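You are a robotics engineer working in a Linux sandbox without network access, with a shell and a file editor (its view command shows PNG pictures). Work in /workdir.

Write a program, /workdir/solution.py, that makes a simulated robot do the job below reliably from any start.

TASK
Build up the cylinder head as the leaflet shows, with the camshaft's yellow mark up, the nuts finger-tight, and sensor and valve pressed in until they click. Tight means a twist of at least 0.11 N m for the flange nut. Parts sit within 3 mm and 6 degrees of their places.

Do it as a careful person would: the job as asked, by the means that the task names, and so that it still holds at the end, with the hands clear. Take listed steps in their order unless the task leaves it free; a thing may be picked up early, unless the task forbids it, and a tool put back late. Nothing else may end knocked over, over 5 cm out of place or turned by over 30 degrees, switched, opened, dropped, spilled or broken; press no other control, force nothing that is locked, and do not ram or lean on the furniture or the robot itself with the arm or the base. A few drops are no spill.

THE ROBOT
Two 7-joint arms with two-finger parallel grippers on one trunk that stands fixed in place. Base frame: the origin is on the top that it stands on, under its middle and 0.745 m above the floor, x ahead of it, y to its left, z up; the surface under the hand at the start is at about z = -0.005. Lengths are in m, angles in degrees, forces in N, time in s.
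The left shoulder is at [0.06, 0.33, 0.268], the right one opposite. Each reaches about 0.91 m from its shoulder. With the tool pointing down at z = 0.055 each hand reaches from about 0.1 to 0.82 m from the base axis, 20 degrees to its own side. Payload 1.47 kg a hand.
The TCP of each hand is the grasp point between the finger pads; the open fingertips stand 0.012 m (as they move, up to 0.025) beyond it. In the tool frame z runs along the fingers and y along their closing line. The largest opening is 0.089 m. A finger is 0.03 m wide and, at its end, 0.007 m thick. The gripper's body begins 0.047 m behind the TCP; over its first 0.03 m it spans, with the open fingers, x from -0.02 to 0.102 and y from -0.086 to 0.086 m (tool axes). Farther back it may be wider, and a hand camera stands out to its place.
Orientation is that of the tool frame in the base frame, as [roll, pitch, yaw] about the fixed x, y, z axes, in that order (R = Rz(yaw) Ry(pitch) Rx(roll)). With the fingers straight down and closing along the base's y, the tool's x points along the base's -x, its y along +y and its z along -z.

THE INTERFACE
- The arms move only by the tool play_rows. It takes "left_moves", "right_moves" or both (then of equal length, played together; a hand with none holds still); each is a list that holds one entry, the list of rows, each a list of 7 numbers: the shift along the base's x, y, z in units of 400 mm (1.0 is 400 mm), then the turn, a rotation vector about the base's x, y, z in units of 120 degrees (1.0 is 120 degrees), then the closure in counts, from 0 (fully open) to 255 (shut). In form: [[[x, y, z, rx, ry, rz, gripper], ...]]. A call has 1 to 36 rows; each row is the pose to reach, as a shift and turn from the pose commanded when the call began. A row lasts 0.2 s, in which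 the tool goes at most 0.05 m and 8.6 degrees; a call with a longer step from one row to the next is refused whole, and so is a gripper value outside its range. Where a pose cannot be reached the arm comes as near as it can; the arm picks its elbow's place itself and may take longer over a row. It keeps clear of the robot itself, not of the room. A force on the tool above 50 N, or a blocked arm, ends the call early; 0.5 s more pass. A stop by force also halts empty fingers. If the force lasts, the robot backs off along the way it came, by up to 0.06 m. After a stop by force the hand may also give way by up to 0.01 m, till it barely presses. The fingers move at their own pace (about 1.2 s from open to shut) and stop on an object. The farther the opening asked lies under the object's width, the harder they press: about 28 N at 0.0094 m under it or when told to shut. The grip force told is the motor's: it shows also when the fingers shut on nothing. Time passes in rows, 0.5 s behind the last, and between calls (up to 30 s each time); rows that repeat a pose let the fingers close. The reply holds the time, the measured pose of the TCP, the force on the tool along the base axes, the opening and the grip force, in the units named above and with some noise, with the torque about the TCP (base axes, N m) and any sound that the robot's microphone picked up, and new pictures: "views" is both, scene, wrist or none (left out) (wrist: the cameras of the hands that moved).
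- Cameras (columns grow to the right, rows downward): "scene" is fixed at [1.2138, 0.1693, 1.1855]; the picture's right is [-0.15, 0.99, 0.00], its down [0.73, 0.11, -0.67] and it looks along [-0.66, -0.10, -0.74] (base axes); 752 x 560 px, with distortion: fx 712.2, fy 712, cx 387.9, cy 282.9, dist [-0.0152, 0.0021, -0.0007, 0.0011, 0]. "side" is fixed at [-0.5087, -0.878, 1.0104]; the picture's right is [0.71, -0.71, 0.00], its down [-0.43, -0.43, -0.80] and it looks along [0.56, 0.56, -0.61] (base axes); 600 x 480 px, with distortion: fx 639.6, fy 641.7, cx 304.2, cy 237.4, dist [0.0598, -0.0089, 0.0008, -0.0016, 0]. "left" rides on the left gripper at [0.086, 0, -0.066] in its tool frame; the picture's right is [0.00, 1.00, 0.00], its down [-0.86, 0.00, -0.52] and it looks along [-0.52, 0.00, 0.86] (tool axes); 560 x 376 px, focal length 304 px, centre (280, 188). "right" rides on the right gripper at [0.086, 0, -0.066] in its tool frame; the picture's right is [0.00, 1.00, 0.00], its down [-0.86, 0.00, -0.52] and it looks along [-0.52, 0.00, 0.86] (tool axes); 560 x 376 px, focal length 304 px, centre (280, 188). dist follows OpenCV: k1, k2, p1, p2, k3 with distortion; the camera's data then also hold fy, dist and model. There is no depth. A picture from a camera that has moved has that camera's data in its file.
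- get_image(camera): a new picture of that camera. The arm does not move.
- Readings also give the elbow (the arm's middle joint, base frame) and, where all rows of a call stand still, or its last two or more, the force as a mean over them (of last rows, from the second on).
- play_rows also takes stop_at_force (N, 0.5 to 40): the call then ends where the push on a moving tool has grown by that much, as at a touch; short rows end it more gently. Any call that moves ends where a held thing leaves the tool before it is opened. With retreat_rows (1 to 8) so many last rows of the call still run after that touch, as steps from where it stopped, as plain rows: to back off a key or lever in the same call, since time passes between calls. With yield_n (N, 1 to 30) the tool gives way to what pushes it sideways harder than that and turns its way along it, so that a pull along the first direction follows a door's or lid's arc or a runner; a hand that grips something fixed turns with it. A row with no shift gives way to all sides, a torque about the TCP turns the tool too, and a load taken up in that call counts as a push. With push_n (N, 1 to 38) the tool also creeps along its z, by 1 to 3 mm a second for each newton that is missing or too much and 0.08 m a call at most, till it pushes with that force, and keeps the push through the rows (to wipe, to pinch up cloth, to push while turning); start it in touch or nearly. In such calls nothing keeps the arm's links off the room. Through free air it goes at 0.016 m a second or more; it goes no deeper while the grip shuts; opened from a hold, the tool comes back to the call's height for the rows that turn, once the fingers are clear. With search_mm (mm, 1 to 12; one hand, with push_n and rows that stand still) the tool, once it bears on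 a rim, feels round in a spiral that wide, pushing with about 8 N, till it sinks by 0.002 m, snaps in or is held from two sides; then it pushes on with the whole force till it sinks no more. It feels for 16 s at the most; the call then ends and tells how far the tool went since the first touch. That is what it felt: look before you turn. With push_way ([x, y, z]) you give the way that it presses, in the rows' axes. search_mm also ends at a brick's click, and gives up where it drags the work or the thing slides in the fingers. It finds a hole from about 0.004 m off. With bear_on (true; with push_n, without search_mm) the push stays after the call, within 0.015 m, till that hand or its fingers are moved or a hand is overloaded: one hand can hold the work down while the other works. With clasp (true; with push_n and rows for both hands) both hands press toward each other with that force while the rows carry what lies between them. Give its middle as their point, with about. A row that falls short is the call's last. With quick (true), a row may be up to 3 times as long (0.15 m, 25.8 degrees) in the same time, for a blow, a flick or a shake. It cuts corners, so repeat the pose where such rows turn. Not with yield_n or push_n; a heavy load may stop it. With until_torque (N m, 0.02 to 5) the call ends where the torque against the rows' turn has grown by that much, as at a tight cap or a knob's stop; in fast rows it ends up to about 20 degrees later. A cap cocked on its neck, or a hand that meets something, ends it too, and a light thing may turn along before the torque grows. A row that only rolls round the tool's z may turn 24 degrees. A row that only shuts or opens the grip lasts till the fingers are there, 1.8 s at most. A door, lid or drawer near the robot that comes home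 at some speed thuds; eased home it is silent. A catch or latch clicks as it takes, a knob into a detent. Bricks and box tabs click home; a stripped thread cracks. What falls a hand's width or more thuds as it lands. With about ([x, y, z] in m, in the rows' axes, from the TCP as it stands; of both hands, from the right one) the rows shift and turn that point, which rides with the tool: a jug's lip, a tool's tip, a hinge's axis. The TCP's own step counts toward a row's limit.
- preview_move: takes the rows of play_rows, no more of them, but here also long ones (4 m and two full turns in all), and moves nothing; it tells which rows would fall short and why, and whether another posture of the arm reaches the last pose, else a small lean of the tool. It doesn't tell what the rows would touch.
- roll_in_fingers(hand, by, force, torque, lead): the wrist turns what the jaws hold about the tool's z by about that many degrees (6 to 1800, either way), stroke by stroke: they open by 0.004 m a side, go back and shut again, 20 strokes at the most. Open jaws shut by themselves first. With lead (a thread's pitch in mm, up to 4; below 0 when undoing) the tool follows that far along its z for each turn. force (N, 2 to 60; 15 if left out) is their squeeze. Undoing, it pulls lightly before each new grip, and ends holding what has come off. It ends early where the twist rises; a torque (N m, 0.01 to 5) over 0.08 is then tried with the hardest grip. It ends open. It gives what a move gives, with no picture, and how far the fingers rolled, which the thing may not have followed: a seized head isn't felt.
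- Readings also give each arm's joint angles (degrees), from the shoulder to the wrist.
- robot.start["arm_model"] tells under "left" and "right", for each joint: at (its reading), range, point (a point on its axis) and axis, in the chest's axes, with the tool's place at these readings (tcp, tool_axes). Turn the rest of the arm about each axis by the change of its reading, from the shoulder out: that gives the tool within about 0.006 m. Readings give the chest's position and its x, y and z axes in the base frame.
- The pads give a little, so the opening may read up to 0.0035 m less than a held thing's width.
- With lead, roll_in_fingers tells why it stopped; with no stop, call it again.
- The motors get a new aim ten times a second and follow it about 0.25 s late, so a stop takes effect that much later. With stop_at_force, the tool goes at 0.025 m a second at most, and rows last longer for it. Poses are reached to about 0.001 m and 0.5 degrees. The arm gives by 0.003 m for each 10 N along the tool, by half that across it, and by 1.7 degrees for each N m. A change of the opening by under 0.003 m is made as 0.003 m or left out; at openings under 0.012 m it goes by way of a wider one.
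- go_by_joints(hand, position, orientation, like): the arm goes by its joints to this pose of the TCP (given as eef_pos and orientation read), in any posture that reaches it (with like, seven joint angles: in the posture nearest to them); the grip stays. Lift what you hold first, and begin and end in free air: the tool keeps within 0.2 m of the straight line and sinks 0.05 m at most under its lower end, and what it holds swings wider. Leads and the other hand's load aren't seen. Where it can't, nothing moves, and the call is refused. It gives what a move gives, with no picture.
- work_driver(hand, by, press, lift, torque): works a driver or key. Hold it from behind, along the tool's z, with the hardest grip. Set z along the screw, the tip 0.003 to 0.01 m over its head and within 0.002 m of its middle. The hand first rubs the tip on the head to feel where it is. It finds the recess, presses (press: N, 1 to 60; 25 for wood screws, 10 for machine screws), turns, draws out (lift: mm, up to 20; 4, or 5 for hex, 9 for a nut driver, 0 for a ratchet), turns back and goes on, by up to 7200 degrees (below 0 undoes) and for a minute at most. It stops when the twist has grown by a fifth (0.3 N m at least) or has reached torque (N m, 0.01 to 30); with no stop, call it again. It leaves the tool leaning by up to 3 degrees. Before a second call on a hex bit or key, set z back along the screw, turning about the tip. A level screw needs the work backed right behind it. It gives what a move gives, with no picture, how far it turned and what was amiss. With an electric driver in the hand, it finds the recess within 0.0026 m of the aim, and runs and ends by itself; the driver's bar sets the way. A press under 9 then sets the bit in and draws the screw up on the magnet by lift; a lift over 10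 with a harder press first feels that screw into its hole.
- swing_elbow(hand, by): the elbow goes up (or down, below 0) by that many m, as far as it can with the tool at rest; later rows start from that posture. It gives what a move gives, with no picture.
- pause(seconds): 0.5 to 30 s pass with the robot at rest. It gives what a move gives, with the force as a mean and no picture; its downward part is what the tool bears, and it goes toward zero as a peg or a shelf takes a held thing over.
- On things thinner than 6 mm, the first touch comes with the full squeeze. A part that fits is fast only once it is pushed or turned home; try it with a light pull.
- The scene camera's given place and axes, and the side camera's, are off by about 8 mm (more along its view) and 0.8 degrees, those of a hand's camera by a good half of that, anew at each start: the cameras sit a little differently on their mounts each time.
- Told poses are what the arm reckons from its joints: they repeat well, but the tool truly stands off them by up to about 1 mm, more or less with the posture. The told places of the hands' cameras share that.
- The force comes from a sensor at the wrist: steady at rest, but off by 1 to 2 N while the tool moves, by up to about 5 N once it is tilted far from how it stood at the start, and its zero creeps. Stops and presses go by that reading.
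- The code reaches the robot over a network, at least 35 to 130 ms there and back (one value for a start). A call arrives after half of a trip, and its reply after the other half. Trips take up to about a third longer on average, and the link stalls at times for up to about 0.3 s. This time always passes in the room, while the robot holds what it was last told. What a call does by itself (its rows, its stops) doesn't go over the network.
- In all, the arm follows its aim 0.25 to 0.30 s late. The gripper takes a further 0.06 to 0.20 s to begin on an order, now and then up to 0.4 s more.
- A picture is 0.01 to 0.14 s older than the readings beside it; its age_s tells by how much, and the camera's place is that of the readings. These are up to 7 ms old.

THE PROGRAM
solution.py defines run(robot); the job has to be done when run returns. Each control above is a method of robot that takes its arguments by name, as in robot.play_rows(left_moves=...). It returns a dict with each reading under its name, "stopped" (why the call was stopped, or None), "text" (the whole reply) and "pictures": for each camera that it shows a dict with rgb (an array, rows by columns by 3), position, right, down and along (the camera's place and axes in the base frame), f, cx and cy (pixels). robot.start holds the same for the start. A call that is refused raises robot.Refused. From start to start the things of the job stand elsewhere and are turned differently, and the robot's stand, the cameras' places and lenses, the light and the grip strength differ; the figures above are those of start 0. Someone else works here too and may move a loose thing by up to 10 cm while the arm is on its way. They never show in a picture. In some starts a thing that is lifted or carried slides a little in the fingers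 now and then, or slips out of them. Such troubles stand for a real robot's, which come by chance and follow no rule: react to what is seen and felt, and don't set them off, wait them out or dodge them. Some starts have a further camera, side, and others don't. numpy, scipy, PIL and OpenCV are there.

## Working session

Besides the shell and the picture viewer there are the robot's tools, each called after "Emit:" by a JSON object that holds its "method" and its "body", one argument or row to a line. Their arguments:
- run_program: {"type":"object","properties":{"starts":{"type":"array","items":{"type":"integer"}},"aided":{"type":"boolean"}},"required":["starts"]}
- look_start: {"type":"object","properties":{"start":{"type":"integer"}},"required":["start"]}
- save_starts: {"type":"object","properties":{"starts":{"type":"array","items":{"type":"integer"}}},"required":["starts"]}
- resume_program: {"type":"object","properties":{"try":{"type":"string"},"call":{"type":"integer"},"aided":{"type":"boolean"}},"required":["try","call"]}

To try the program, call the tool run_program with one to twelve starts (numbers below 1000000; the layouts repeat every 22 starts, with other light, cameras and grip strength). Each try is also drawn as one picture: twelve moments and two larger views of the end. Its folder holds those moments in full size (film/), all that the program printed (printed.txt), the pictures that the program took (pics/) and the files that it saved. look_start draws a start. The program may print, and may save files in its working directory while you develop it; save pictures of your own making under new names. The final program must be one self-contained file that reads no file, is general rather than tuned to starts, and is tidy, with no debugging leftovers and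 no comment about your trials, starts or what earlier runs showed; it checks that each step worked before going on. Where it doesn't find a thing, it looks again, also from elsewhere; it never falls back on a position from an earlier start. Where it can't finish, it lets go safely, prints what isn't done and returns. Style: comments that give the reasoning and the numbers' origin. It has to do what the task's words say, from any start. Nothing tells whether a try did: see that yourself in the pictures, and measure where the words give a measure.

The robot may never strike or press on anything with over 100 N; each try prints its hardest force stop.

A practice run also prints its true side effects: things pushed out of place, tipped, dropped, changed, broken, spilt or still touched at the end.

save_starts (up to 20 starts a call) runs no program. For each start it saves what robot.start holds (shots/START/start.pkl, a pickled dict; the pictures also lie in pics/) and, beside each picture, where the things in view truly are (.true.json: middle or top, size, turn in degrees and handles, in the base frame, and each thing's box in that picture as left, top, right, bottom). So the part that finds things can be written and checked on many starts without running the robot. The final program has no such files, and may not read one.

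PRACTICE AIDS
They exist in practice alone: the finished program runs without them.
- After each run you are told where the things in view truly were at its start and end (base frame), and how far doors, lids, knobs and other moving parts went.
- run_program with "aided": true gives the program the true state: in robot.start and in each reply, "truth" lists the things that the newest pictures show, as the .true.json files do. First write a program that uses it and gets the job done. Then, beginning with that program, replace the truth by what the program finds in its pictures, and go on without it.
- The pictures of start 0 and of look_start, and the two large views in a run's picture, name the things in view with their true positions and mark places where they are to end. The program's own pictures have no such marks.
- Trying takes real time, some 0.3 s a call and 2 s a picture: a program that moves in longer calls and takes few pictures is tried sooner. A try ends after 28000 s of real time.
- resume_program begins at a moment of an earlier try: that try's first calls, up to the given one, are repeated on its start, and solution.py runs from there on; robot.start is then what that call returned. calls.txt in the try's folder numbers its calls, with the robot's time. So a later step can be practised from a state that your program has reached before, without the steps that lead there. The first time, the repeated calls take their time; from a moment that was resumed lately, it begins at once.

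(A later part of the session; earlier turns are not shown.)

```bash
cd /workdir && cat src/70_job.py | sed -n 1,420p
```

```text
# ---------------------------------------------------------------------------- the job

# The leaflet's steps: each kind of part, and where its origin comes to lie in the head's frame.
LEAFLET = ([(INLET, (0, y, 12.5)) for y in INLET_BORES]
           + [(EXHAUST, (0, y, 12.5)) for y in EXHAUST_BORES]
           + [(CAMSHAFT, (0, 0, 41.5))]
           + [(CAP, (0, y, 55)) for y in BEARINGS]
           + [(NUT, (x, y, 74)) for x, y in STUDS]
           + [(SENSOR, (*SENSOR_BOSS, 29.1)), (VALVE, (*VALVE_BOSS, 34.3))])
# How far above its place a part meets the rim or stud, and how far it is at most once past it.
ENTRY = {INLET: (14.5, 7), EXHAUST: (14.5, 7), CAMSHAFT: (15, 3.5), CAP: (36, 6), NUT: (10, 9.2),
         VALVE: (17.4, 15), SENSOR: (18, 15.5)}


class Job:
    """The bench as far as it is known, and the work on it."""

    def __init__(self, robot):
        left, right = self.hands = Hand(robot, 'left'), Hand(robot, 'right')
        left.other, right.other = right, left
        self.at_work = None
        self.head, self.seats, self.loose, self.fitted = None, [], [], []
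        self.mistaken, self.barred, self.picked_at, self.as_it_was = [], [], None, None
        # Until the bench has been seen, anything up to the height of a bottle may stand anywhere.
        self.room = Room(0, np.full(BENCH.shape, 0.27))
        self.chance = np.random.default_rng(0)
        self.setbacks = 0

    # ---- what is where

    @property
    def floor(self):
        return self.head.at[2] - DECK * MM

    def things(self, without=None):
        return [thing for thing in (self.head, FEET, *self.loose, *self.fitted) if thing is not without]

    def map_room(self, without=None):
        """room has all that may be in the way; firm leaves out low clutter, whose outline is vague."""
        things = self.things(without)
        if self.missing()[CAMSHAFT] and not any(hand.load for hand in self.hands):
            # A camshaft that has gone missing may lie across the head and stick out from it.
            things.append(Thing(Shape([(box(250, 350), 0, 125)]), self.head.T))
        self.room, self.firm = (Room(self.floor, self.floor + np.maximum(clutter, self.leaflet), things)
                                for clutter in (self.clutter, self.clutter * self.tall))

    def missing(self):
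        return (Counter(seat.shape for seat in self.seats)
                - Counter(part.shape for part in self.loose + self.fitted))

    def use(self, hand):
        if self.at_work is hand.other:
            self.park(hand.other)
        self.at_work = hand

    def park(self, hand):
        """Pointing back over the aisle, an arm turns its shoulder's bulge away from the work."""
        hand.travel(hand.outstretched(155 * hand.arm.outward, 0.38), self.room)
        hand.resting, self.at_work = hand.joints, None

    def tour(self, hand, poses):
        """Pictures from those of the poses that the hand can get to."""
        self.use(hand)
        hand.open(0)
        views = []
        for T in poses:
            with contextlib.suppress(Failed):
                hand.travel(T, self.room)
                views.append(hand.look())
        return views

    def overview(self, hand):
        """Round the arm's own foot, then straight down on its side. On the left a second bench adjoins."""
        side, foot = hand.arm.outward, hand.arm.shoulder * [1, 1, 0]
        spots = np.array([(12, 6, 0), (24, 8, 0), (58, 10, 0), (38, 33, 0), (62, 33, 0), (58, 56, 0),
                          (34, 56, 0)] + [(40, 82, 0), (15, 76, 0)] * bool(side > 0)) * [0.01, 0.01 * side, 0]
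        return self.tour(hand, [looking_at(foot + placed(spin(UP, yaw), 0.09 * X), 0.47, yaw, 0)
                                for yaw in side * np.array([80, 15, -45])]
                         + [looking_at(spot, 0.46, heading(spot - foot), 31) for spot in spots])

    def round_the_head(self, hand):
        """Down along the head's walls, then at its deck from unlike angles, to calibrate on."""
        side = hand.arm.outward
        return self.tour(hand, [
            self.head.T @ looking_at((x, side * y, -0.01), 0.21, side * yaw, tilt)
            for x, y, yaw, tilt in ((0.06, 0.09, 0, 10), (0, 0.17, 80, 5), (-0.06, 0.09, -170, 10),
                                    (0, 0.09, -90, 0), (0, 0.09, -20, -15), (0, 0.09, 50, 55))])

    def survey(self):
        """Looks over the whole bench for the parts that are still to be fitted."""
        views = [view for hand in self.hands for view in self.overview(hand)]
        if not self.seats:
            for hand in self.hands:
                hand.camera.mount = np.zeros(6)
            head = find_head(views)
            if calibrate(views, head).total() < 12:
                raise Failed('the cylinder head was not found')
            self.head = head
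            self.map_clutter(views)
        views += [view for hand in self.hands[::-1] for view in self.round_the_head(hand)]
        if not self.seats:
            holes = calibrate(views, head)
            if min(holes[hand.camera] for hand in self.hands) < 10:
                raise Failed("the hands' cameras do not agree on where the head is")
            lying = spin(UP, 180) @ spin(X, 90)
            self.seats = [Thing(kind, head.T @ pose(np.multiply(place, MM))
                                @ (lying if kind is CAMSHAFT else pose())) for kind, place in LEAFLET]
        self.map_clutter(views)
        self.spot_parts(views, (-0.04, -0.74), (0.78, 0.96))

    def map_clutter(self, views):
        learn_colours(views, self.head)
        self.clutter, self.bench = carve(views, self.head, self.floor)
        self.clutter[grown(BENCH.cover([c for part in self.fitted for c in part.clouds()]), 10)] = 0
        for part in self.loose:
            self.single_out(part)
        self.leaflet = leaflet_in(self.clutter)
        self.clutter[self.leaflet > 0] = 0
        # Glossy things lose up to 10 mm of their outline to the bench that they mirror.
        high = self.clutter * (self.clutter > 0.09)
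        self.clutter = np.maximum(self.clutter, cv2.dilate(high, disc(4)))
        self.tall = grown(high > 0, 12)
        self.map_room()

    def single_out(self, part):
        """Takes a part out of the clutter, since its shape is known."""
        self.clutter[grown(BENCH.cover(part.clouds()), 5) & (self.clutter < 0.09)] = 0

    def guesses(self, views, low, high):
        """Evidence and pose for missing parts on the bench or the deck, the most promising first."""
        fixtures, wanted = [self.head, STAND, *self.fitted], self.missing()
        # A part may lie across the head's rails, which are only 5 mm high.
        deck, *others = [cloud for thing in self.things() for cloud in thing.clouds()
                         if cloud[:, 2].max() > self.floor + 0.006]
        deck, taken = BENCH.cover([deck]), BENCH.cover(others)
        levels = [(self.floor, deck | ~self.bench | (self.clutter * self.tall + self.leaflet > 0.045))]
        guesses = []
        for z, off_level in levels + [(self.head.at[2], ~deck)] * (self.picked_at is not None):
            if wanted[CAMSHAFT]:
                guesses += [(100 * share, shaft) for share, shaft in
                            guess_camshaft(views, Grid(cell=0.003), z, fixtures) if share > 0.35]
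            guesses += guess_parts(wanted, views, Grid(low, high), z, fixtures, taken | off_level)
        guesses.sort(key=lambda guess: -guess[0] / 3**sum(map(guess[1].is_like, self.mistaken)))
        return [guess for guess in guesses if guess[0] > 0.05]

    def spot_parts(self, views, low, high):
        """Adds to the loose parts those missing ones that the views show.

        What lies in an unusual way, or is sought after a setback, has to stand a close look.
        """
        found, rejected = np.zeros(BENCH.shape, bool), []
        for evidence, guess in self.guesses(views, low, high):
            if (not self.missing()[guess.shape] or found[BENCH.cover(guess.clouds())].mean() > 0.25
                    or any(map(guess.is_like, rejected))):
                continue
            part = copy.copy(guess)
            evident = evidence > 0.7 and lies_right(part) and not self.setbacks
            if evident or (len(rejected) < 4 and self.inspect(part)):
                self.loose.append(part)
                self.single_out(part)
                found |= BENCH.cover(part.clouds())
            elif len(rejected) < 4:
                rejected.append(guess)
        self.mistaken += rejected
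        self.map_room()

    def portraits(self):
        """The whole head from four sides, always from the same places."""
        self.map_room()
        return self.tour(self.hands[0], [
            self.head.T @ looking_at((0, y, 0.03), 0.28, yaw, -5) @ pose(-0.05 * X)
            for y, yaw in ((0.09, 0), (-0.09, 0), (-0.09, 180), (0.09, 180))])

    def spot_on_head(self):
        """Among the bores and studs a fallen part may lie in any way, so it is found by the change."""
        views, count = self.as_it_was
        place, score = changed_place(views, self.portraits(), self.head, self.fitted[count:])
        views = self.close_ups(place) if score > 0.2 else []
        found = [tumbled(kind, place, views, self.things())
                 for kind in self.missing() if views and kind is not CAMSHAFT]
        best = max(found, key=lambda each: each.evidence, default=None)
        # The casting's own edges may bear out a part that would have to lie inside it.
        if best and best.share > 0.32 and self.firm.from_things(best.part.at + 0.008 * UP) > MM:
            self.loose.append(best.part)
            self.map_room()

    def look_around(self, place, poses):
        """Pictures of a place, three if they can be had. Near a column, the hand leans in from outside."""
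        def remoteness(hand):
            return length(hand.arm.shoulder - place) - 0.1 * (hand is self.at_work)

        self.map_room()
        away = min(((place - hand.arm.shoulder * share)[:2] for hand in self.hands for share in (0, 1)),
                   key=length)
        views = []
        for hand, lean in itertools.product(sorted(self.hands, key=remoteness), (0, 20, 35)):
            if len(views) < 3:
                views += self.tour(hand, pose(place) @ spin(UP, heading(away)) @ spin(Y, lean) @ poses)
        return views

    def close_ups(self, place):
        return self.look_around(place, [looking_at((0, 0, 0), 0.17, yaw, 0) @ pose(-0.015 * X)
                                        for yaw in (-135, -45, 45, 135)])

    def inspect(self, part):
        """Looks at a part from all round to learn how it lies; returns whether it is there at all."""
        views = self.close_ups(part.at)
        return bool(views) and recognise(part, views, self.things(part), thorough=True) > 0.34

    def search(self, place):
        """Looks for a part that went missing near a place."""
        if place[2] > self.head.at[2]:
            self.spot_on_head()
        if self.missing():
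            poses = [looking_at(spot, 0.36, 0, 20) for spot in level(ring(0.09, corners=4), 0)]
            views = self.look_around(place * [1, 1, 0], poses)
            self.spot_parts(views, place[:2] - 0.25, place[:2] + 0.25)

    # ---- choosing how to reach

    def crowding(self, option):
        """The cost of how near the hand comes to things; infinite where it would meet one."""
        shell = skin(round(option.opening, 3), 0.004)
        points = placed(option.T, shell)
        # Only the fingers may come really close.
        firm = self.firm.from_things(points) - 0.003 * (shell[:, 2] < -0.02)
        barred = any(length((T - option.T)[:3, 3]) < 0.015 and abs(T[:, 1] @ option.T[:, 1]) > 0.93
                     for T in self.barred)
        if barred or firm.min() < 0.5 * MM or points[:, 2].min() < self.floor + 1.5 * MM:
            return np.inf
        return (3 * np.maximum(1 - firm / 0.006, 0)
                + np.maximum(1 - self.room.from_things(points) / 0.004, 0)).sum()

    def choices(self, options, hands, part=None, load=None):
        """Yields the hands and options that will do, best first, weighing no more than it must.

        The options take up a part, or bring a load, or are for the empty hand.
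        After a setback, chance is mixed in, so that the same choice is not made over and over.
        """
        def costs(hand, option):
            far = max(length((option.T[:3, 3] - hand.arm.shoulder)[:2]) - 0.5, 0)
            yield (option.cost + 300 * far + 25 * (hand.other is self.at_work)
                   + self.chance.uniform(0, 40 * self.setbacks))
            yield self.crowding(option)
            hand = hand.holding(part.seen_from(option.T) if part else load)
            yield hand.posture(option.T, self.room)[1]
            yield np.inf if hand.stance(option.T, self.room) is None else 0

        queue = [(0, number, costs(*choice), choice)
                 for number, choice in enumerate(itertools.product(hands, options))]
        while queue and queue[0][0] < np.inf:
            cost, number, rest, choice = heapq.heappop(queue)
            more = next(rest, None)
            if more is None:
                yield choice
            else:
                heapq.heappush(queue, (cost + more, number, rest, choice))

    def way_into(self, seat, hand, load, width):
        """The best tool pose that has a load in its seat, or None."""
        turns = np.arange(-180, 180, 180 if seat.shape is CAP else 15)
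        tools = [seat.T @ spin(UP, angle) @ inverse(load.T) for angle in turns]
        # Where the hand cannot lean enough to get the mark up, it gets it as near as it can.
        options = [Option(T, width + 0.007, 20 * abs(angle) * (seat.shape is CAMSHAFT))
                   for T, angle in zip(tools, turns) if abs(T[2, 1]) < 0.75 and T[2, 2] < 0]
        return next((option.T for _, option in self.choices(options, [hand], load=load)), None)

    def way_to_fit(self, parts, seat):
        """A part, hand and grasp that get a part straight into the seat, or None."""
        for part in parts:
            self.map_room(without=part)
            for hand, grasp in itertools.islice(self.choices(fitting_grasps(part), self.hands, part), 12):
                if self.way_into(seat, hand, part.seen_from(grasp.T), grasp.width) is not None:
                    return part, hand, grasp
        return None

    def free_spots(self, hand, seat):
        """Places on the bench with room around them, in easy reach and near the seat, best first."""
        spots = np.mgrid[0.19:0.6:0.04, -0.56:0.57:0.04, 0:1].reshape(3, -1).T + self.floor * UP
        spots = spots[~grown(~self.bench, 35)[BENCH.index(spots)]]
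        own, other = (length((spots - each.arm.shoulder)[:, :2]) for each in (hand, hand.other))
        costs = (100 * length(spots - seat.at) - 3000 * self.room.from_things(spots)
                 + 200 * abs(own - 0.4) + 1000 * np.maximum(0.3 - np.minimum(own, other), 0))
        return spots[costs.argsort()]

    def ways_down(self, part, hand, grasp, seat, turn_over):
        """Yields tool poses that lay a part down on a free spot, once it is held by a grasp."""
        load = part.seen_from(grasp.T)
        held = placed(load.T, part.shape.corners[::5])
        tools = [spin(UP, yaw) @ T
                 for T in layings(part, grasp, turn_over) for yaw in range(0, 360, 30)]
        for spot in self.free_spots(hand, seat) if tools else ():
            # With some chance in it, a part is not laid the same awkward way time after time.
            options = [Option(T, grasp.width + 0.012, self.chance.uniform(0, 40))
                       for T in pose(spot) @ np.array(tools)
                       if self.room.from_things(placed(T, held)).min() > 0.02
                       and self.bench[BENCH.index(placed(T, held))].all()
                       and distance_to(placed(T, held), *TRUNK).min() > 0.09]
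            for _, option in itertools.islice(self.choices(options, [hand], load=load), 3):
                yield option.T

    # ---- handling

    def hover(self, hand, T):
        """Brings the hand over a pose, in the posture that it will need down there."""
        self.map_room()
        self.use(hand)
        if length((hand.T - T)[:2, 3]) > 0.003 or degrees_apart(hand.T, T) > 3:
            stance = hand.stance(T, self.room, 0.03 if hand.load else HOVER)
            hand.travel(raised(T, HOVER), self.room, stance)

    def reach_down(self, hand, T):
        """Goes down to a pose, or to a touch within 4 mm of it; returns the pose that it took."""
        short = hand.lower(T, 0.005)
        if short > 0.004:
            hand.move(raised(hand.T, HOVER))
            raise Failed('something is in the way of the hand')
        T = raised(T, short * (short > 0.002))
        hand.move(T)
        return T

    def aim(self, part, hand, grasp):
        """Looks at a part from over the grasp; returns the tool pose for it as it then lies."""
        hand.open(grasp.opening)
        self.hover(hand, grasp.T)
        self.reach_down(hand, raised(grasp.T, HOVER))
        grip = inverse(part.T) @ grasp.T
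        if recognise(part, [hand.look()], self.things(part)) < (0.28 if self.setbacks else 0.36):
            self.forget(part, f'the {part.shape.name} is not where it was seen')
        T = part.T @ grip
        self.map_room(without=part)
        # In a tight spot the planned pose is kept, if it is off by no more than fits scatter.
        as_planned = length((T - grasp.T)[:3, 3]) < 0.002 and degrees_apart(T, grasp.T) < 8
        for T in [T] + [grasp.T] * bool(as_planned):
            if degrees_apart(T, grasp.T) < 45 and self.crowding(grasp._replace(T=T)) < np.inf:
                return T
        raise Failed(f'the {part.shape.name} lies otherwise than it seemed')

    def pick(self, part, hand, grasp):
        T = self.aim(part, hand, grasp)
        hand.move(raised(T, HOVER))
        # Should the fingers come down on something, this grasp is not tried again.
        self.barred.append(T)
        T = self.reach_down(hand, T)
        self.barred.pop()
        hand.open(0)
        if part.shape is CAMSHAFT and grasp.width > 0.03:
            self.square_up(hand, T, part)
        if not -0.003 < hand.gap - grasp.width < (0.002 if is_round(part) else 0.005):
            self.let_go(hand, grasp.opening)
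            self.forget(part, f'the fingers did not meet the {part.shape.name} as expected')
        self.loose.remove(part)
        hand.load, self.picked_at = part.seen_from(T), hand.T
        # The heaviest part, the camshaft, weighs 7 N.
        if hand.feel(raised(hand.T, 0.04), stop_at_force=18):
            self.let_go(hand, grasp.opening)
            self.forget(part, f'what looked like a {part.shape.name} does not come up')
        self.check_load(hand)

    def forget(self, part, why):
        self.loose = [each for each in self.loose if each is not part]
        self.mistaken.append(part)
        raise Lost(why, part.at)

    def square_up(self, hand, T, shaft):
        """Rolls the grip about the camshaft until both lobes bear.

        The jaws then close to 30.4 mm; each degree off, to either side, adds 0.18 mm.
        """
        angle, way = 0, 1
        for _ in range(5):
            gap = hand.gap
            if not 0.03055 < gap < 0.035:
                break
            angle += way * min((gap - 0.0303) / (0.18 * MM), 7)
            hand.open(0.038)
            hand.move(shaft.T @ spin(UP, angle) @ inverse(shaft.T) @ T)
            hand.open(0)
            way *= 1 if hand.gap < gap else -1

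    def check_load(self, hand):
        """A slide of 3 mm is made up for by feel, and so is a turn that moves the ends by as much."""
        part, (x, y, z) = hand.held, hand.T[:3, :3].T
        twists = np.r_[np.c_[[3 * x, y, 3 * z], np.zeros((3, 3))] * MM,
                       freedom(turns=[(y, 2 if part.shape is CAMSHAFT else 5)])]
        if fit(part, [hand.look()], twists)[0] < 0.33:
            raise Failed(f'the {part.shape.name} has shifted in the fingers')

    def let_go(self, hand, opening):
        hand.open(opening)
        # The part is down, whether or not the hand gets all the way up just now.
        with contextlib.suppress(Failed):
            hand.move(raised(hand.T, HOVER), 0.015)

    def lay_down(self, hand, T):
        self.hover(hand, T)
        hand.lower(raised(T, 0.006), 0.005)
        # A cap that has swung round in the jaws touches down up to 33 mm early.
        if hand.lower(T, 0.002) > 0.035:
            hand.move(raised(hand.T, HOVER))
            raise Failed('the place to lay the part down is not free')
        part = Thing(hand.load.shape, T @ hand.load.T)
        self.loose.insert(0, part)
        self.let_go(hand, hand.gap + 0.008)
        height = placed(part.T, part.shape.corners)[:, 2].min() - self.floor
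        part.T = raised(part.T, -height * (height < 0.015))
        if not self.inspect(part):
            self.forget(part, f'the {part.shape.name} did not stay where it was laid')

    def shift(self, parts, seat):
        """Moves one of the parts to where it can be taken better, turning it over if need be."""
        for turn_over, part in itertools.product((True, False), parts):
            if turn_over and lies_right(part):
                continue
            self.map_room(without=part)
            options = handling_grasps(part, heading(self.head.T[:, 0]), self.chance)
            options = [grasp for grasp in options if layings(part, grasp, turn_over)]
            for hand, grasp in self.choices(options, self.hands, part):
                best = None
                for T in itertools.islice(self.ways_down(part, hand, grasp, seat, turn_over), 24):
```

```bash
cd /workdir && cat src/70_job.py | sed -n 420,610p
```

```text
                for T in itertools.islice(self.ways_down(part, hand, grasp, seat, turn_over), 24):
                    laid = Thing(part.shape, T @ inverse(grasp.T) @ part.T)
                    good = self.way_to_fit([laid], seat)
                    best = T if good or best is None else best
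                    if good or not fitting_grasps(laid):
                        break
                if best is not None:
                    self.pick(part, hand, grasp)
                    return self.lay_down(hand, best)
        # The next attempt goes nearer to the robot itself, and leaves it to the controller to object.
        for hand in self.hands:
            hand.wariness = max(hand.wariness - 0.003, -0.008)
        raise Failed(f'no {seat.shape.name} can be gripped')

    def fetch(self, seat):
        """Takes a part for the seat in hand, and returns that hand."""
        for seek in (self.spot_on_head, self.survey):
            if not any(part.shape is seat.shape for part in self.loose):
                seek()
        for _ in range(5):
            parts = [part for part in self.loose if part.shape is seat.shape]
            if not parts:
                raise Failed(f'no {seat.shape.name} was found')
            # One that has fallen on the head comes first, or it would be in the way of the others.
            parts = [part for part in parts if part.at[2] > self.head.at[2]] or parts
            way = self.way_to_fit(parts, seat)
            if way:
                self.pick(*way)
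                return way[1]
            self.shift(parts, seat)
        raise Failed(f'the {seat.shape.name} would not lie as it must')

    # ---- fitting

    def bring(self, seat, hand):
        """Takes the load to its seat and lowers it past the rim or onto the stud."""
        T = self.way_into(seat, hand, hand.load, hand.gap)
        if T is None:
            raise Failed('the place cannot be reached with this grip')
        self.hover(hand, T)
        self.check_load(hand)
        rim, past = np.multiply(ENTRY[seat.shape], MM)
        self.reach_down(hand, raised(T, rim + 0.007))
        if hand.lower(raised(T, -0.002), 0.002) - 0.002 > past:
            felt = hand.feel(hand.T, push_n=7, search_mm=4, push_way=[0, 0, -1])
            # A nut sinks too little to tell by its height, but the stud's tip holds it all round.
            if (hand.T - T)[2, 3] > past + 0.002 * (seat.shape is NUT and 'two sides' in felt):
                hand.move(raised(hand.T, HOVER), 0.015)
                raise Failed(f'the {seat.shape.name} did not go in')
        return T

    def tighten(self, hand, T):
        """Centres a nut on the stud's tip and leans on it with 2 N so that it catches; then runs it down."""
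        # The tip has drawn the hand aside. Once lifted, it springs back and must be sent there again.
        for centred in [raised(hand.T, 0.002)] * 2:
            hand.move(centred)
        hand.press(4, 0.006)
        hand.feel(raised(hand.T, -0.0007))
        hand.load, touched = None, hand.T
        for _ in range(7):
            # M8 has a lead of 1.25 mm; the torque is well over the 0.11 N m that is asked.
            hand.call('roll_in_fingers', hand=hand.side, by=1000, lead=1.25, torque=0.2)
            tight = 'rose to the torque' in hand.reply['text']
            if tight or hand.gap < 0.012 or (hand.T - T)[2, 3] < -0.003:
                break
        # From the stud's tip to the cap it is 8 mm.
        seated = tight and (touched - hand.T)[2, 3] > 0.005
        self.let_go(hand, hand.gap)
        if not seated:
            raise Lost('the nut did not run down tight', T[:3, 3])

    def click_home(self, seat):
        """Presses on a plug's top with shut fingers: in the grip it would slide before it clicks."""
        top = seat.at + seat.shape.corners[:, 2].max() * UP
        options = [Option(pose(top) @ pointing_down(yaw, tilt) @ pose(-fingertip(0) * UP), 0, 9 * abs(tilt))
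                   for yaw in range(0, 360, 15) for tilt in (0, 8, -8)]
        self.map_room(without=seat)
        hand, option = next(self.choices(options, self.hands), (None, None))
        if not hand:
            raise Failed(f'the top of the {seat.shape.name} cannot be reached')
        hand.open(0)
        self.hover(hand, option.T)
        self.reach_down(hand, raised(option.T, 0.020))
        hand.lower(raised(option.T, -0.005), 0.002)
        # A push fit takes up to 35 N. Until it clicks, it stands 3 mm proud.
        hand.press(41, (hand.T - option.T)[2, 3] + 0.005)
        above = (hand.T - option.T)[2, 3]
        hand.move(raised(hand.T, HOVER))
        if above < -0.004:
            self.fitted.remove(seat)
            raise Lost(f'the {seat.shape.name} is not in its boss', seat.at)
        if not hand.clicked and above > 0.0015:
            raise Failed(f'the {seat.shape.name} did not click')

    def check_camshaft(self, seat):
        """Looks at the sprocket's inner face, where the yellow mark runs from the shaft to the teeth."""
        poses = [self.head.T @ looking_at((0, 0.17, 0.05), 0.16, yaw, -5) for yaw in (-90, -60, -120)]
        views = next(filter(None, (self.tour(self.hands[0], [T]) for T in poses)), None)
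        if not views:
            raise Failed('the yellow mark cannot be looked at')
        shaft, angles = Thing(CAMSHAFT, seat.T), np.arange(-60, 61)
        share = fit(shaft, views, freedom(0.005), self.things(seat))[0]
        face = placed(shaft.T @ spin(UP, angles), np.array([(0, r, 194) for r in range(19, 24)]) * MM)
        yellow = (views[0].sample(views[0].project(face)) - views[0].camera.grey)[..., 2].mean(1) > 0.5
        off = np.median(angles[yellow]) if yellow.any() else 0
        if share < 0.36 or length(shaft.at - seat.at) > 0.003 or not yellow.any() or abs(off) > 5:
            self.fitted.remove(seat)
            self.loose.append(Thing(CAMSHAFT, shaft.T @ spin(UP, off)))
            raise Failed('the camshaft does not lie in its bearings with the mark up')

    def put_back(self):
        """Lays down what a failed attempt has left in a hand, so that it is gripped afresh."""
        for hand in self.hands:
            if hand.load:
                self.map_room()
                part, grasp = Thing(hand.load.shape, self.picked_at @ hand.load.T), self.picked_at
                spots = self.ways_down(part, hand, Option(grasp, 0, 0, hand.gap), part, False)
                unmoved = length((hand.T - grasp)[:2, 3]) < 0.003 and self.setbacks < 6
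                self.lay_down(hand, grasp if unmoved else next(spots, grasp))

    def install(self, seat):
        self.put_back()
        if not self.as_it_was or self.seats[self.as_it_was[1]].shape is not seat.shape:
            self.as_it_was = self.portraits(), len(self.fitted)
        if seat not in self.fitted:
            hand = self.fetch(seat)
            hand.clicked = hand.other.clicked = False
            T = self.bring(seat, hand)
            if seat.shape is NUT:
                self.tighten(hand, T)
            else:
                # A plug stands by itself only once its sealing ring is in; the grip holds 25 N.
                depth = (hand.T - T)[2, 3] - 0.003
                hand.press(*((24, depth) if seat.shape in PLUGS else (2, 0.002)))
                self.let_go(hand, hand.gap + 0.007)
            self.fitted.append(seat)
            self.map_room()
        if seat.shape in PLUGS and not self.hands[0].clicked:
            self.click_home(seat)
        elif seat.shape is CAMSHAFT:
            self.check_camshaft(seat)

    def persist(self, step, *arguments, attempts=16):
        """Tries a step until it works; returns whether it did."""
        lost, self.barred = None, []
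        for hand in self.hands:
            hand.wariness = 0
        for self.setbacks in range(attempts):
            try:
                if lost is not None:
                    self.search(lost)
                step(*arguments)
                return True
            except (Failed, self.hands[0].robot.Refused) as trouble:
                print(f'Setback: {trouble.args[0]}.')
                lost = trouble.args[1] if isinstance(trouble, Lost) else None
        return False

    def begin(self):
        for hand in self.hands:
            self.park(hand)
        self.survey()

    def finish(self):
        """Leaves the hands empty and clear. A load that has no way back is set down where it is."""
        for hand in self.hands:
            if hand.load and self.setbacks > 6:
                hand.lower(raised(hand.T, self.floor - hand.held.at[2]), 0.005)
                self.let_go(hand, hand.gap + 0.008)
        self.put_back()
        if self.at_work:
            self.park(self.at_work)


def run(robot):
    job, done = Job(robot), 0
    if job.persist(job.begin, attempts=3):
        # A later step would cover up an earlier one, so the work ends at the first that fails.
        while done < len(LEAFLET) and job.persist(job.install, job.seats[done]):
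            done += 1
    job.persist(job.finish)
    left = Counter(kind.name for kind, _ in LEAFLET[done:])
    print('Not done: ' + ', '.join(f'{count} x {name}' for name, count in left.items()) if left
          else 'The cylinder head is built up.')
```

```bash
cd /workdir && cat src/60_grasps.py src/45_parts.py
```

```text
# ---------------------------------------------------------------------------- ways to hold a part

# A tool pose that is on offer, how wide the jaws are open there, and what speaks against it.
# Costs are on the scale of Arm.strain. The width is that of the part between the jaws.
Option = namedtuple('Option', 'T opening cost width', defaults=(0, 0))


def openings(T, width, cost):
    return [Option(T, width + spare, cost + more, width) for spare, more in ((0.012, 0), (0.007, 30))]


def grasps(point, width, yaw, tilt, below, cost, aside=0.0, roll=0):
    """Options with a point between the pads and the fingers' lowest corner so far below it."""
    sine, cosine = np.sin(np.radians(abs(tilt))), np.cos(np.radians(tilt))
    # A tilted finger holds by its corner, unless its middle reaches 5 mm past the point.
    inset = np.clip((below - 0.005 * cosine) / (sine + 1e-9), below / (sine + cosine), 0.0155)
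    inside = (aside - np.sign(tilt) * (0.0155 - inset), 0,
              fingertip(width) - (below - inset * sine) / cosine)
    return openings(pose(point) @ pointing_down(yaw, tilt, roll) @ inverse(pose(inside)), width, cost)


def jaw_yaws(part, spans):
    """The tool yaws at which the jaws close along one of the level spans, each with its width."""
    spans = [(part.T[:3, :3] @ direction, width) for direction, width in spans]
    return [(heading(direction) + side, width)
            for direction, width in spans for side in (90, -90) if abs(direction[2]) < 0.2]


def lies_right(part):
    if part.shape is CAMSHAFT:
        return abs(mark_angle(part)) < 15
    return abs(part.T[2, 2] - part.shape.rests[0][2, 2]) < 0.2


def mark_angle(shaft):
    return np.degrees(angle_about(shaft.T[:3, 2], UP, shaft.T[:3, 1]))


def fitting_grasps(part):
    """The ways to take a part that leave it free to go into its place."""
    kind, found = part.shape, []
    if kind is CAMSHAFT:
        # The pads bear on the lobes at 30 and 65 mm, since on a single lobe the shaft would
        # pivot. The two are equally wide only when the fingers point along the mark.
        for side in (1, -1):
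            found += grasps(placed(part.T, 0.0475 * UP), 0.031, heading(side * part.T[:3, 2]), 0,
                            0.014, 0, roll=side * mark_angle(part))
    elif kind in PLUGS and abs(part.T[2, 2]) < 0.5:
        # Taken at 45 degrees as it lies, it is held at 45 degrees when upright. The grip is
        # toward the connector, so that the fingers' other corner stays short of the boss.
        width, back = kind.spans[0][1], 0.003 if kind is VALVE else 0.007
        for tilt in (45, 35, 55):
            found += grasps(placed(part.T, back * UP), width, heading(-part.T[:3, 2]), tilt,
                            width / 2 - 0.0025, 3 * abs(tilt - 45))
    elif kind is NUT and lies_right(part):
        for yaw, width in jaw_yaws(part, kind.spans[:3]):
            found += grasps(part.at, width, yaw, 0, 0.0025, 0)
    elif lies_right(part):
        # A seated tappet stands 11.5 mm proud of its bore, so only the top 10 mm are held.
        spans = kind.spans[:1] if kind is CAP else kind.spans
        for (yaw, width), aside in itertools.product(jaw_yaws(part, spans), (0, 0.006, -0.006)):
            found += grasps(part.at + 0.010 * UP, width, yaw, 0, 0.007, 40 * bool(aside), aside)
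    return found


def handling_grasps(part, wall, chance):
    """The ways to take a part just to lay it down again. Beside a wall the jaws must close along it."""
    if part.shape is CAMSHAFT:
        # The middle journal is round, and near enough to the centre of gravity at 19 mm.
        return [grasp for side in (1, -1) for tilt in (0, 8, -8) for roll in range(-40, 41, 10)
                for grasp in grasps(placed(part.T, 0.004 * UP), 0.0228, heading(side * part.T[:3, 2]),
                                    tilt, 0.010 - 0.0025 * max(abs(roll) / 10 - 2, 0),
                                    3 * abs(tilt) + abs(roll), roll=roll)]
    surface, found = placed(part.T, part.shape.surface), []
    foot = np.r_[surface[:, :2].mean(0), surface[:, 2].min()]
    yaws = [wall + 15 * k for k in range(24)]
    yaws += [yaw for yaw, _ in jaw_yaws(part, part.shape.spans) if not is_round(part)]
    tilts = (0, 8, -8, 14, -14, 20, -20, 30, -30, 42, -42, 53, -53, 64)
    for yaw, tilt, aside, height in itertools.product(yaws, tilts, range(-21, 22, 3), (2, 8, 16)):
        # In a tight corner the only grasp may lie between these steps.
        tilt, aside = (tilt, aside) + chance.uniform(-1, 1, 2) * (3, 1.5) * bool(tilt)
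        corner = 15.5 * np.sin(np.radians(abs(tilt)))
        tips = (pose(foot) @ spin(UP, yaw) @ pose(np.array([aside, 0, height + corner]) * MM)
                @ pointing_down(0, tilt))
        found += pinch(part, tips, abs(tilt))
    return found


def pinch(part, tips, cost):
    """Options with the middle of the fingers' ends at a pose, if the part can be held that way."""
    def depth(points):
        return np.minimum(0.0155 - abs(points[..., 0]), -points[..., 2])

    inside = inverse(tips) @ part.T
    surface = placed(inside, part.shape.surface)
    near, between, firmly = (surface[depth(surface) > margin] for margin in (-0.002, 0, 0.002))
    # The pads must bear with their faces: their edges would squeeze the part out.
    if len(firmly) < 6 or np.ptp(between[:, 1]) > np.ptp(firmly[:, 1]) + 0.3 * MM:
        return []
    a, b = (firmly[abs(firmly[:, 1] - end(firmly[:, 1])) < 0.3 * MM].mean(0) for end in (np.min, np.max))
    width, skew = (b - a)[1], length((b - a)[::2])
    if skew > 0.45 * width:
        return []
    cost += 10000 * skew + 8000 * max(0.006 - depth(inside[:3, 3]), 0) + 40 * (width > 0.04)
    # A finger that only just passes something, to bear on a ledge behind it, is likely to miss.
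    cost += 150 * (np.ptp(near[:, 1]) > width + 0.006)
    return openings(tips @ pose((0, (a + b)[1] / 2, -fingertip(width))), width, cost)


def ways_to_lie(part, tool, turn_over):
    """How a part may be turned to be laid down: much as it lies, or a quarter turn nearer to right."""
    rests, T, lies = part.shape.rests, pose(R=part.T[:3, :3]), []
    if part.shape is CAMSHAFT:
        # With the mark 45 degrees off, a lobe's nose is down. It rolls back unless one turn, of 75
        # degrees at most, takes it over that hump. So from afar it is first turned to 100 degrees.
        off = mark_angle(part)
        by = min(abs(off) - 100 * (abs(off) > 112), 75)
        return [spin(X, 88) @ spin(UP, off - np.sign(off) * by * turn_over)]
    rest = min(rests, key=lambda rest: abs(rest - T)[2, 2])
    if turn_over:
        rest = next(other for other in rests if abs(other - rest)[2, 2] < 1.5)
    rolls = spin(UP, np.arange(0, 360, 180 if part.shape is CAP else 3))
    # A nut is too low to be held through a quarter turn, but past 48 degrees it topples by itself.
    most = turn_over * (65 if part.shape is NUT else 90)
    for turned in spin(tool[:3, 1], sorted({0, -most, most})) @ T:
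        top = max(placed(turned @ rolls, rest[2:3, :3])[:, 0], key=lambda way: way[2])
        if top[2] > 0.72:
            remainder = np.arccos(min(top[2], 1)) * (part.shape is not NUT)
            lies.append(pose(R=turn(unit(np.cross(top, UP)), remainder)) @ turned)
    return lies


def layings(part, grasp, turn_over):
    """Tool poses that lay a part on the floor of their frame, once it is held by a grasp."""
    shell, found = skin(round(grasp.width + 0.012, 3), 0.012), []
    for lie in ways_to_lie(part, grasp.T, turn_over):
        height = 0.020 if part.shape is CAMSHAFT else -placed(lie, part.shape.corners)[:, 2].min()
        T = raised(lie, height) @ inverse(part.T) @ grasp.T
        # Where the fingers reach the bench first, the part falls the last few mm.
        fall = max(0.002 - placed(T, shell)[:, 2].min(), 0)
        if fall < 0.005:
            found.append(raised(T, fall))
    return found


def best_views(thing, views, fixtures, count=3):
    """The views that show most of a thing, from nearest by."""
    points = placed(thing.T, thing.shape.corners[::7])
    worth = {}
    for view in sorted(views, key=lambda view: length(view.eye - thing.at)):
        share = view.sees(points, fixtures).mean()
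        if share:
            worth[view] = share**2 / length(view.eye - thing.at)
        if len(worth) > 2 * count:
            break
    return sorted(worth, key=worth.get, reverse=True)[:count]


def is_round(part):
    """Whether a part looks the same from all sides, as it stands."""
    return part.shape in TAPPETS + PLUGS and abs(part.T[2, 2]) > 0.9


def leeway(part, shift):
    """The twists within which a part that lies still is fitted."""
    axis, across = part.T[:3, 2], unit(np.cross(UP, part.T[:3, 2]))
    if part.shape is CAMSHAFT:
        return freedom(shift, shift, [(UP, 300 * shift), (across, 300 * shift), (axis, 12)])
    return freedom(shift, 0, [] if is_round(part) else [(UP, 30 if part.shape is NUT else 10)])


LEANING = freedom(0.003, 0.005, [(UP, 8), (X, 14), (Y, 14)])


def shading(part, view):
    """From -1 to 1, how far light and dark bear out which end of a part is which."""
    eye = placed(inverse(part.T), view.eye)
    fan = part.T @ spin(UP, heading(eye) + np.arange(-50, 51, 10))

    def light(points):
        points = placed(fan, np.multiply(points, MM))
        seen = view.sees(points.reshape(-1, 3)).mean() > 0.6
        return view.sample(view.project(points))[..., 0].mean(0) * seen

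    if part.shape is VALVE:
        spigot, connector = light([(8.2, 0, -27), (7.7, 0, 25)])
        return np.clip(spigot - connector, -1, 1)
    if part.shape in TAPPETS and 0.42 < abs(unit(eye)[2]) < 0.97:
        # Seen aslant, the far wall of the recess is a band that is 0.3 or more darker than what
        # lies on either side of it. On the plain end no band is darker than 0.1.
        end, radius = np.sign(eye[2]), part.shape.spans[0][1] / 2 / MM
        across = light([(inset - radius, 0, 13 * end) for inset in np.arange(1.4, 9, 0.25)])
        band = max(min(across[:k + 1].max(), across[k:k + 11].max()) - across[k] for k in range(len(across)))
        return end * np.clip((0.18 - band) / 0.1, -1, 1) * across.any()
    return 0


Likeness = namedtuple('Likeness', 'evidence share part')


def likeness(part, views, twists, others, favour=0.0):
    """Fits a copy of a part. Any clutter bears out a quarter of its edges; the rest is evidence."""
    part = copy.copy(part)
    share, visible = fit(part, views, twists, others)
    ends = np.mean([shading(part, view) for view in views])
    return Likeness((share + favour + 0.1 * ends - 0.25) * visible, share, part)


def recognise(part, views, others, thorough=False):
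    """Fits a part anew, and also as it might lie otherwise; returns the share of edges borne out.

    Only several views from all round tell every way to lie, and whether it leans on something.
    """
    if part.shape is CAMSHAFT:
        poses = part.T @ spin(UP, np.arange(0, 360, 24))
    elif thorough:
        foot = pose([*part.at[:2], placed(part.T, part.shape.corners)[:, 2].min()])
        poses = [foot @ spin(UP, yaw) @ rest for rest in part.shape.rests for yaw in yaws_of(part.shape, rest)]
    elif part.shape in TAPPETS and not is_round(part):
        poses = []
    else:
        poses = [part.T @ spin(X if abs(part.T[2, 2]) > 0.9 else unit(part.T[2, :3] * [1, 1, 0]), 180)]
    # What is believed is given up only for what is better by more than the scatter of the fits.
    found = [likeness(each, views, leeway(each, 0.005), others, 0.04 * (each is part))
             for each in (part, *(Thing(part.shape, T) for T in poses))]
    if thorough and part.shape is not CAMSHAFT:
        for flat in heapq.nlargest(3, found, key=lambda each: each.share):
            propped = flat
            for _ in range(3):
                propped = likeness(propped.part, views, LEANING, others, -0.04)
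            found += [propped] * bool(propped.part.at[2] > flat.part.at[2] + 0.002)
    _, share, best = max(found, key=lambda each: each.evidence)
    part.T = best.T
    return share


def changed_place(before, after, head, added):
    """Where on the head the pictures from all sides have changed, other than by the added parts."""
    cells = np.mgrid[-0.08:0.081:0.004, -0.2:0.201:0.004, 0:0.1:0.004]
    points, votes = placed(head.T, cells.reshape(3, -1).T), np.zeros(cells[0].size)
    pairs = [(old, new) for old in before for new in after if length(old.eye - new.eye) < 0.005]
    for old, new in pairs:
        # The arm's pose repeats to 1 mm, so both pictures have all but the same lines of sight.
        was, now = (view.sample(view.project(points).reshape(-1, cells.shape[3], 2)).reshape(-1, 3)
                    for view in (old, new))
        change = length((now - was - np.median(now - was, 0)) * [1, 2, 1])
        votes += np.where(new.sees(points, hidden=grown(new.outline(added), 2)),
                          np.clip(change / 0.15 - 1, 0, 1), 0.4) / len(pairs)
    score = ndimage.gaussian_filter(votes.reshape(cells[0].shape)**4, 1.5, mode='constant')
    return points[score.argmax()], score.max()


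def tumbled(kind, place, views, others):
    """The best likeness of a part that lies across a place, turned in any way at all."""
    twists = freedom(0.005, 0.005, [(axis, 15) for axis in (X, Y, UP)])
    count, chance = 600 if kind is CAP else 200, np.random.default_rng()
    within = chance.uniform(-0.35, 0.35, (count, 3)) * np.ptp(kind.corners, axis=0)
    parts = [Thing(kind, pose(place, R) @ pose(point))
             for R, point in zip(Rot.random(count).as_matrix(), within)]
    for kept in (count // 4, 30, 12, 6, 1):
        found = heapq.nlargest(kept, (likeness(part, views, twists, others) for part in parts),
                               key=lambda each: each.evidence)
        parts = [each.part for each in found]
    return found[0]


def yaws_of(kind, rest):
    """Turns about the vertical, close enough for a fit, in which a resting part looks different."""
    on_end = abs(rest[2, 2]) > 0.9
    return [0] if on_end and kind is not CAP else range(0, 180 if on_end else 360, 15)


def guess_camshaft(views, grid, floor, fixtures):
    """Yields evidence and pose. It lies on its cradle with its axis 39 mm up, or tipped by the sprocket."""
    mosaic = Mosaic(views, grid, floor + 0.03, fixtures)
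    yaws = range(0, 180, 2)
    scores = (mosaic.matches(Thing(CAMSHAFT, spin(UP, yaw) @ spin(X, 90))) for yaw in yaws)
    for (_, best, cell), flip, (height, pitch) in itertools.product(
            peaks(scores, 7)[:2], (0, 180), ((0.039, 0), (0.020, 2))):
        shaft = Thing(CAMSHAFT, pose([*grid.point(*cell), floor + height])
                      @ spin(UP, yaws[best] + flip) @ spin(X, 90 - pitch))
        yield fit(shaft, best_views(shaft, views, fixtures), leeway(shaft, 0.006), fixtures)[0], shaft


def guess_parts(wanted, views, grid, floor, fixtures, taken):
    """Yields evidence and pose for small parts on a level surface; wanted counts each kind."""
    low, high = (Mosaic(views, grid, floor + height, fixtures) for height in (0.011, 0.026))
    free = ~taken[BENCH.index(grid.point(*np.indices(grid.shape)))]
    few = wanted.total() < 4
    for kind, rest in ((kind, rest) for kind in wanted for rest in kind.rests):
        on_end = abs(rest[2, 2]) > 0.9
        mosaic = high if on_end and kind is not NUT else low
        yaws = yaws_of(kind, rest)
        scores = (free * mosaic.matches(Thing(kind, spin(UP, yaw) @ rest)) for yaw in yaws)
        usual = rest is kind.rests[0]
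        likely = peaks(scores, 5)[:30 if usual else 10] if few else peaks(scores, 9)[:18 if usual else 4]
        for (match, best, cell), flip in itertools.product(likely, [0] if on_end else [0, 180]):
            part = Thing(kind, pose([*grid.point(*cell), floor]) @ spin(UP, yaws[best] + flip) @ rest)
            seen_in = best_views(part, views, fixtures)
            share, visible = fit(part, seen_in, leeway(part, 0.004), fixtures)
            if few:
                share = max(share, fit(copy.copy(part), seen_in, LEANING, fixtures)[0])
            # Any clutter bears out some 30 % of a shape's edges; long outlines prove more.
            size = visible / sum((1 / length(view.eye - part.at) for view in seen_in), 1e-9)
            if taken[BENCH.cover(part.clouds())].mean() < 0.4:
                yield (share - 0.3) * np.sqrt(size) * match * (1 if usual else 0.7), part
```

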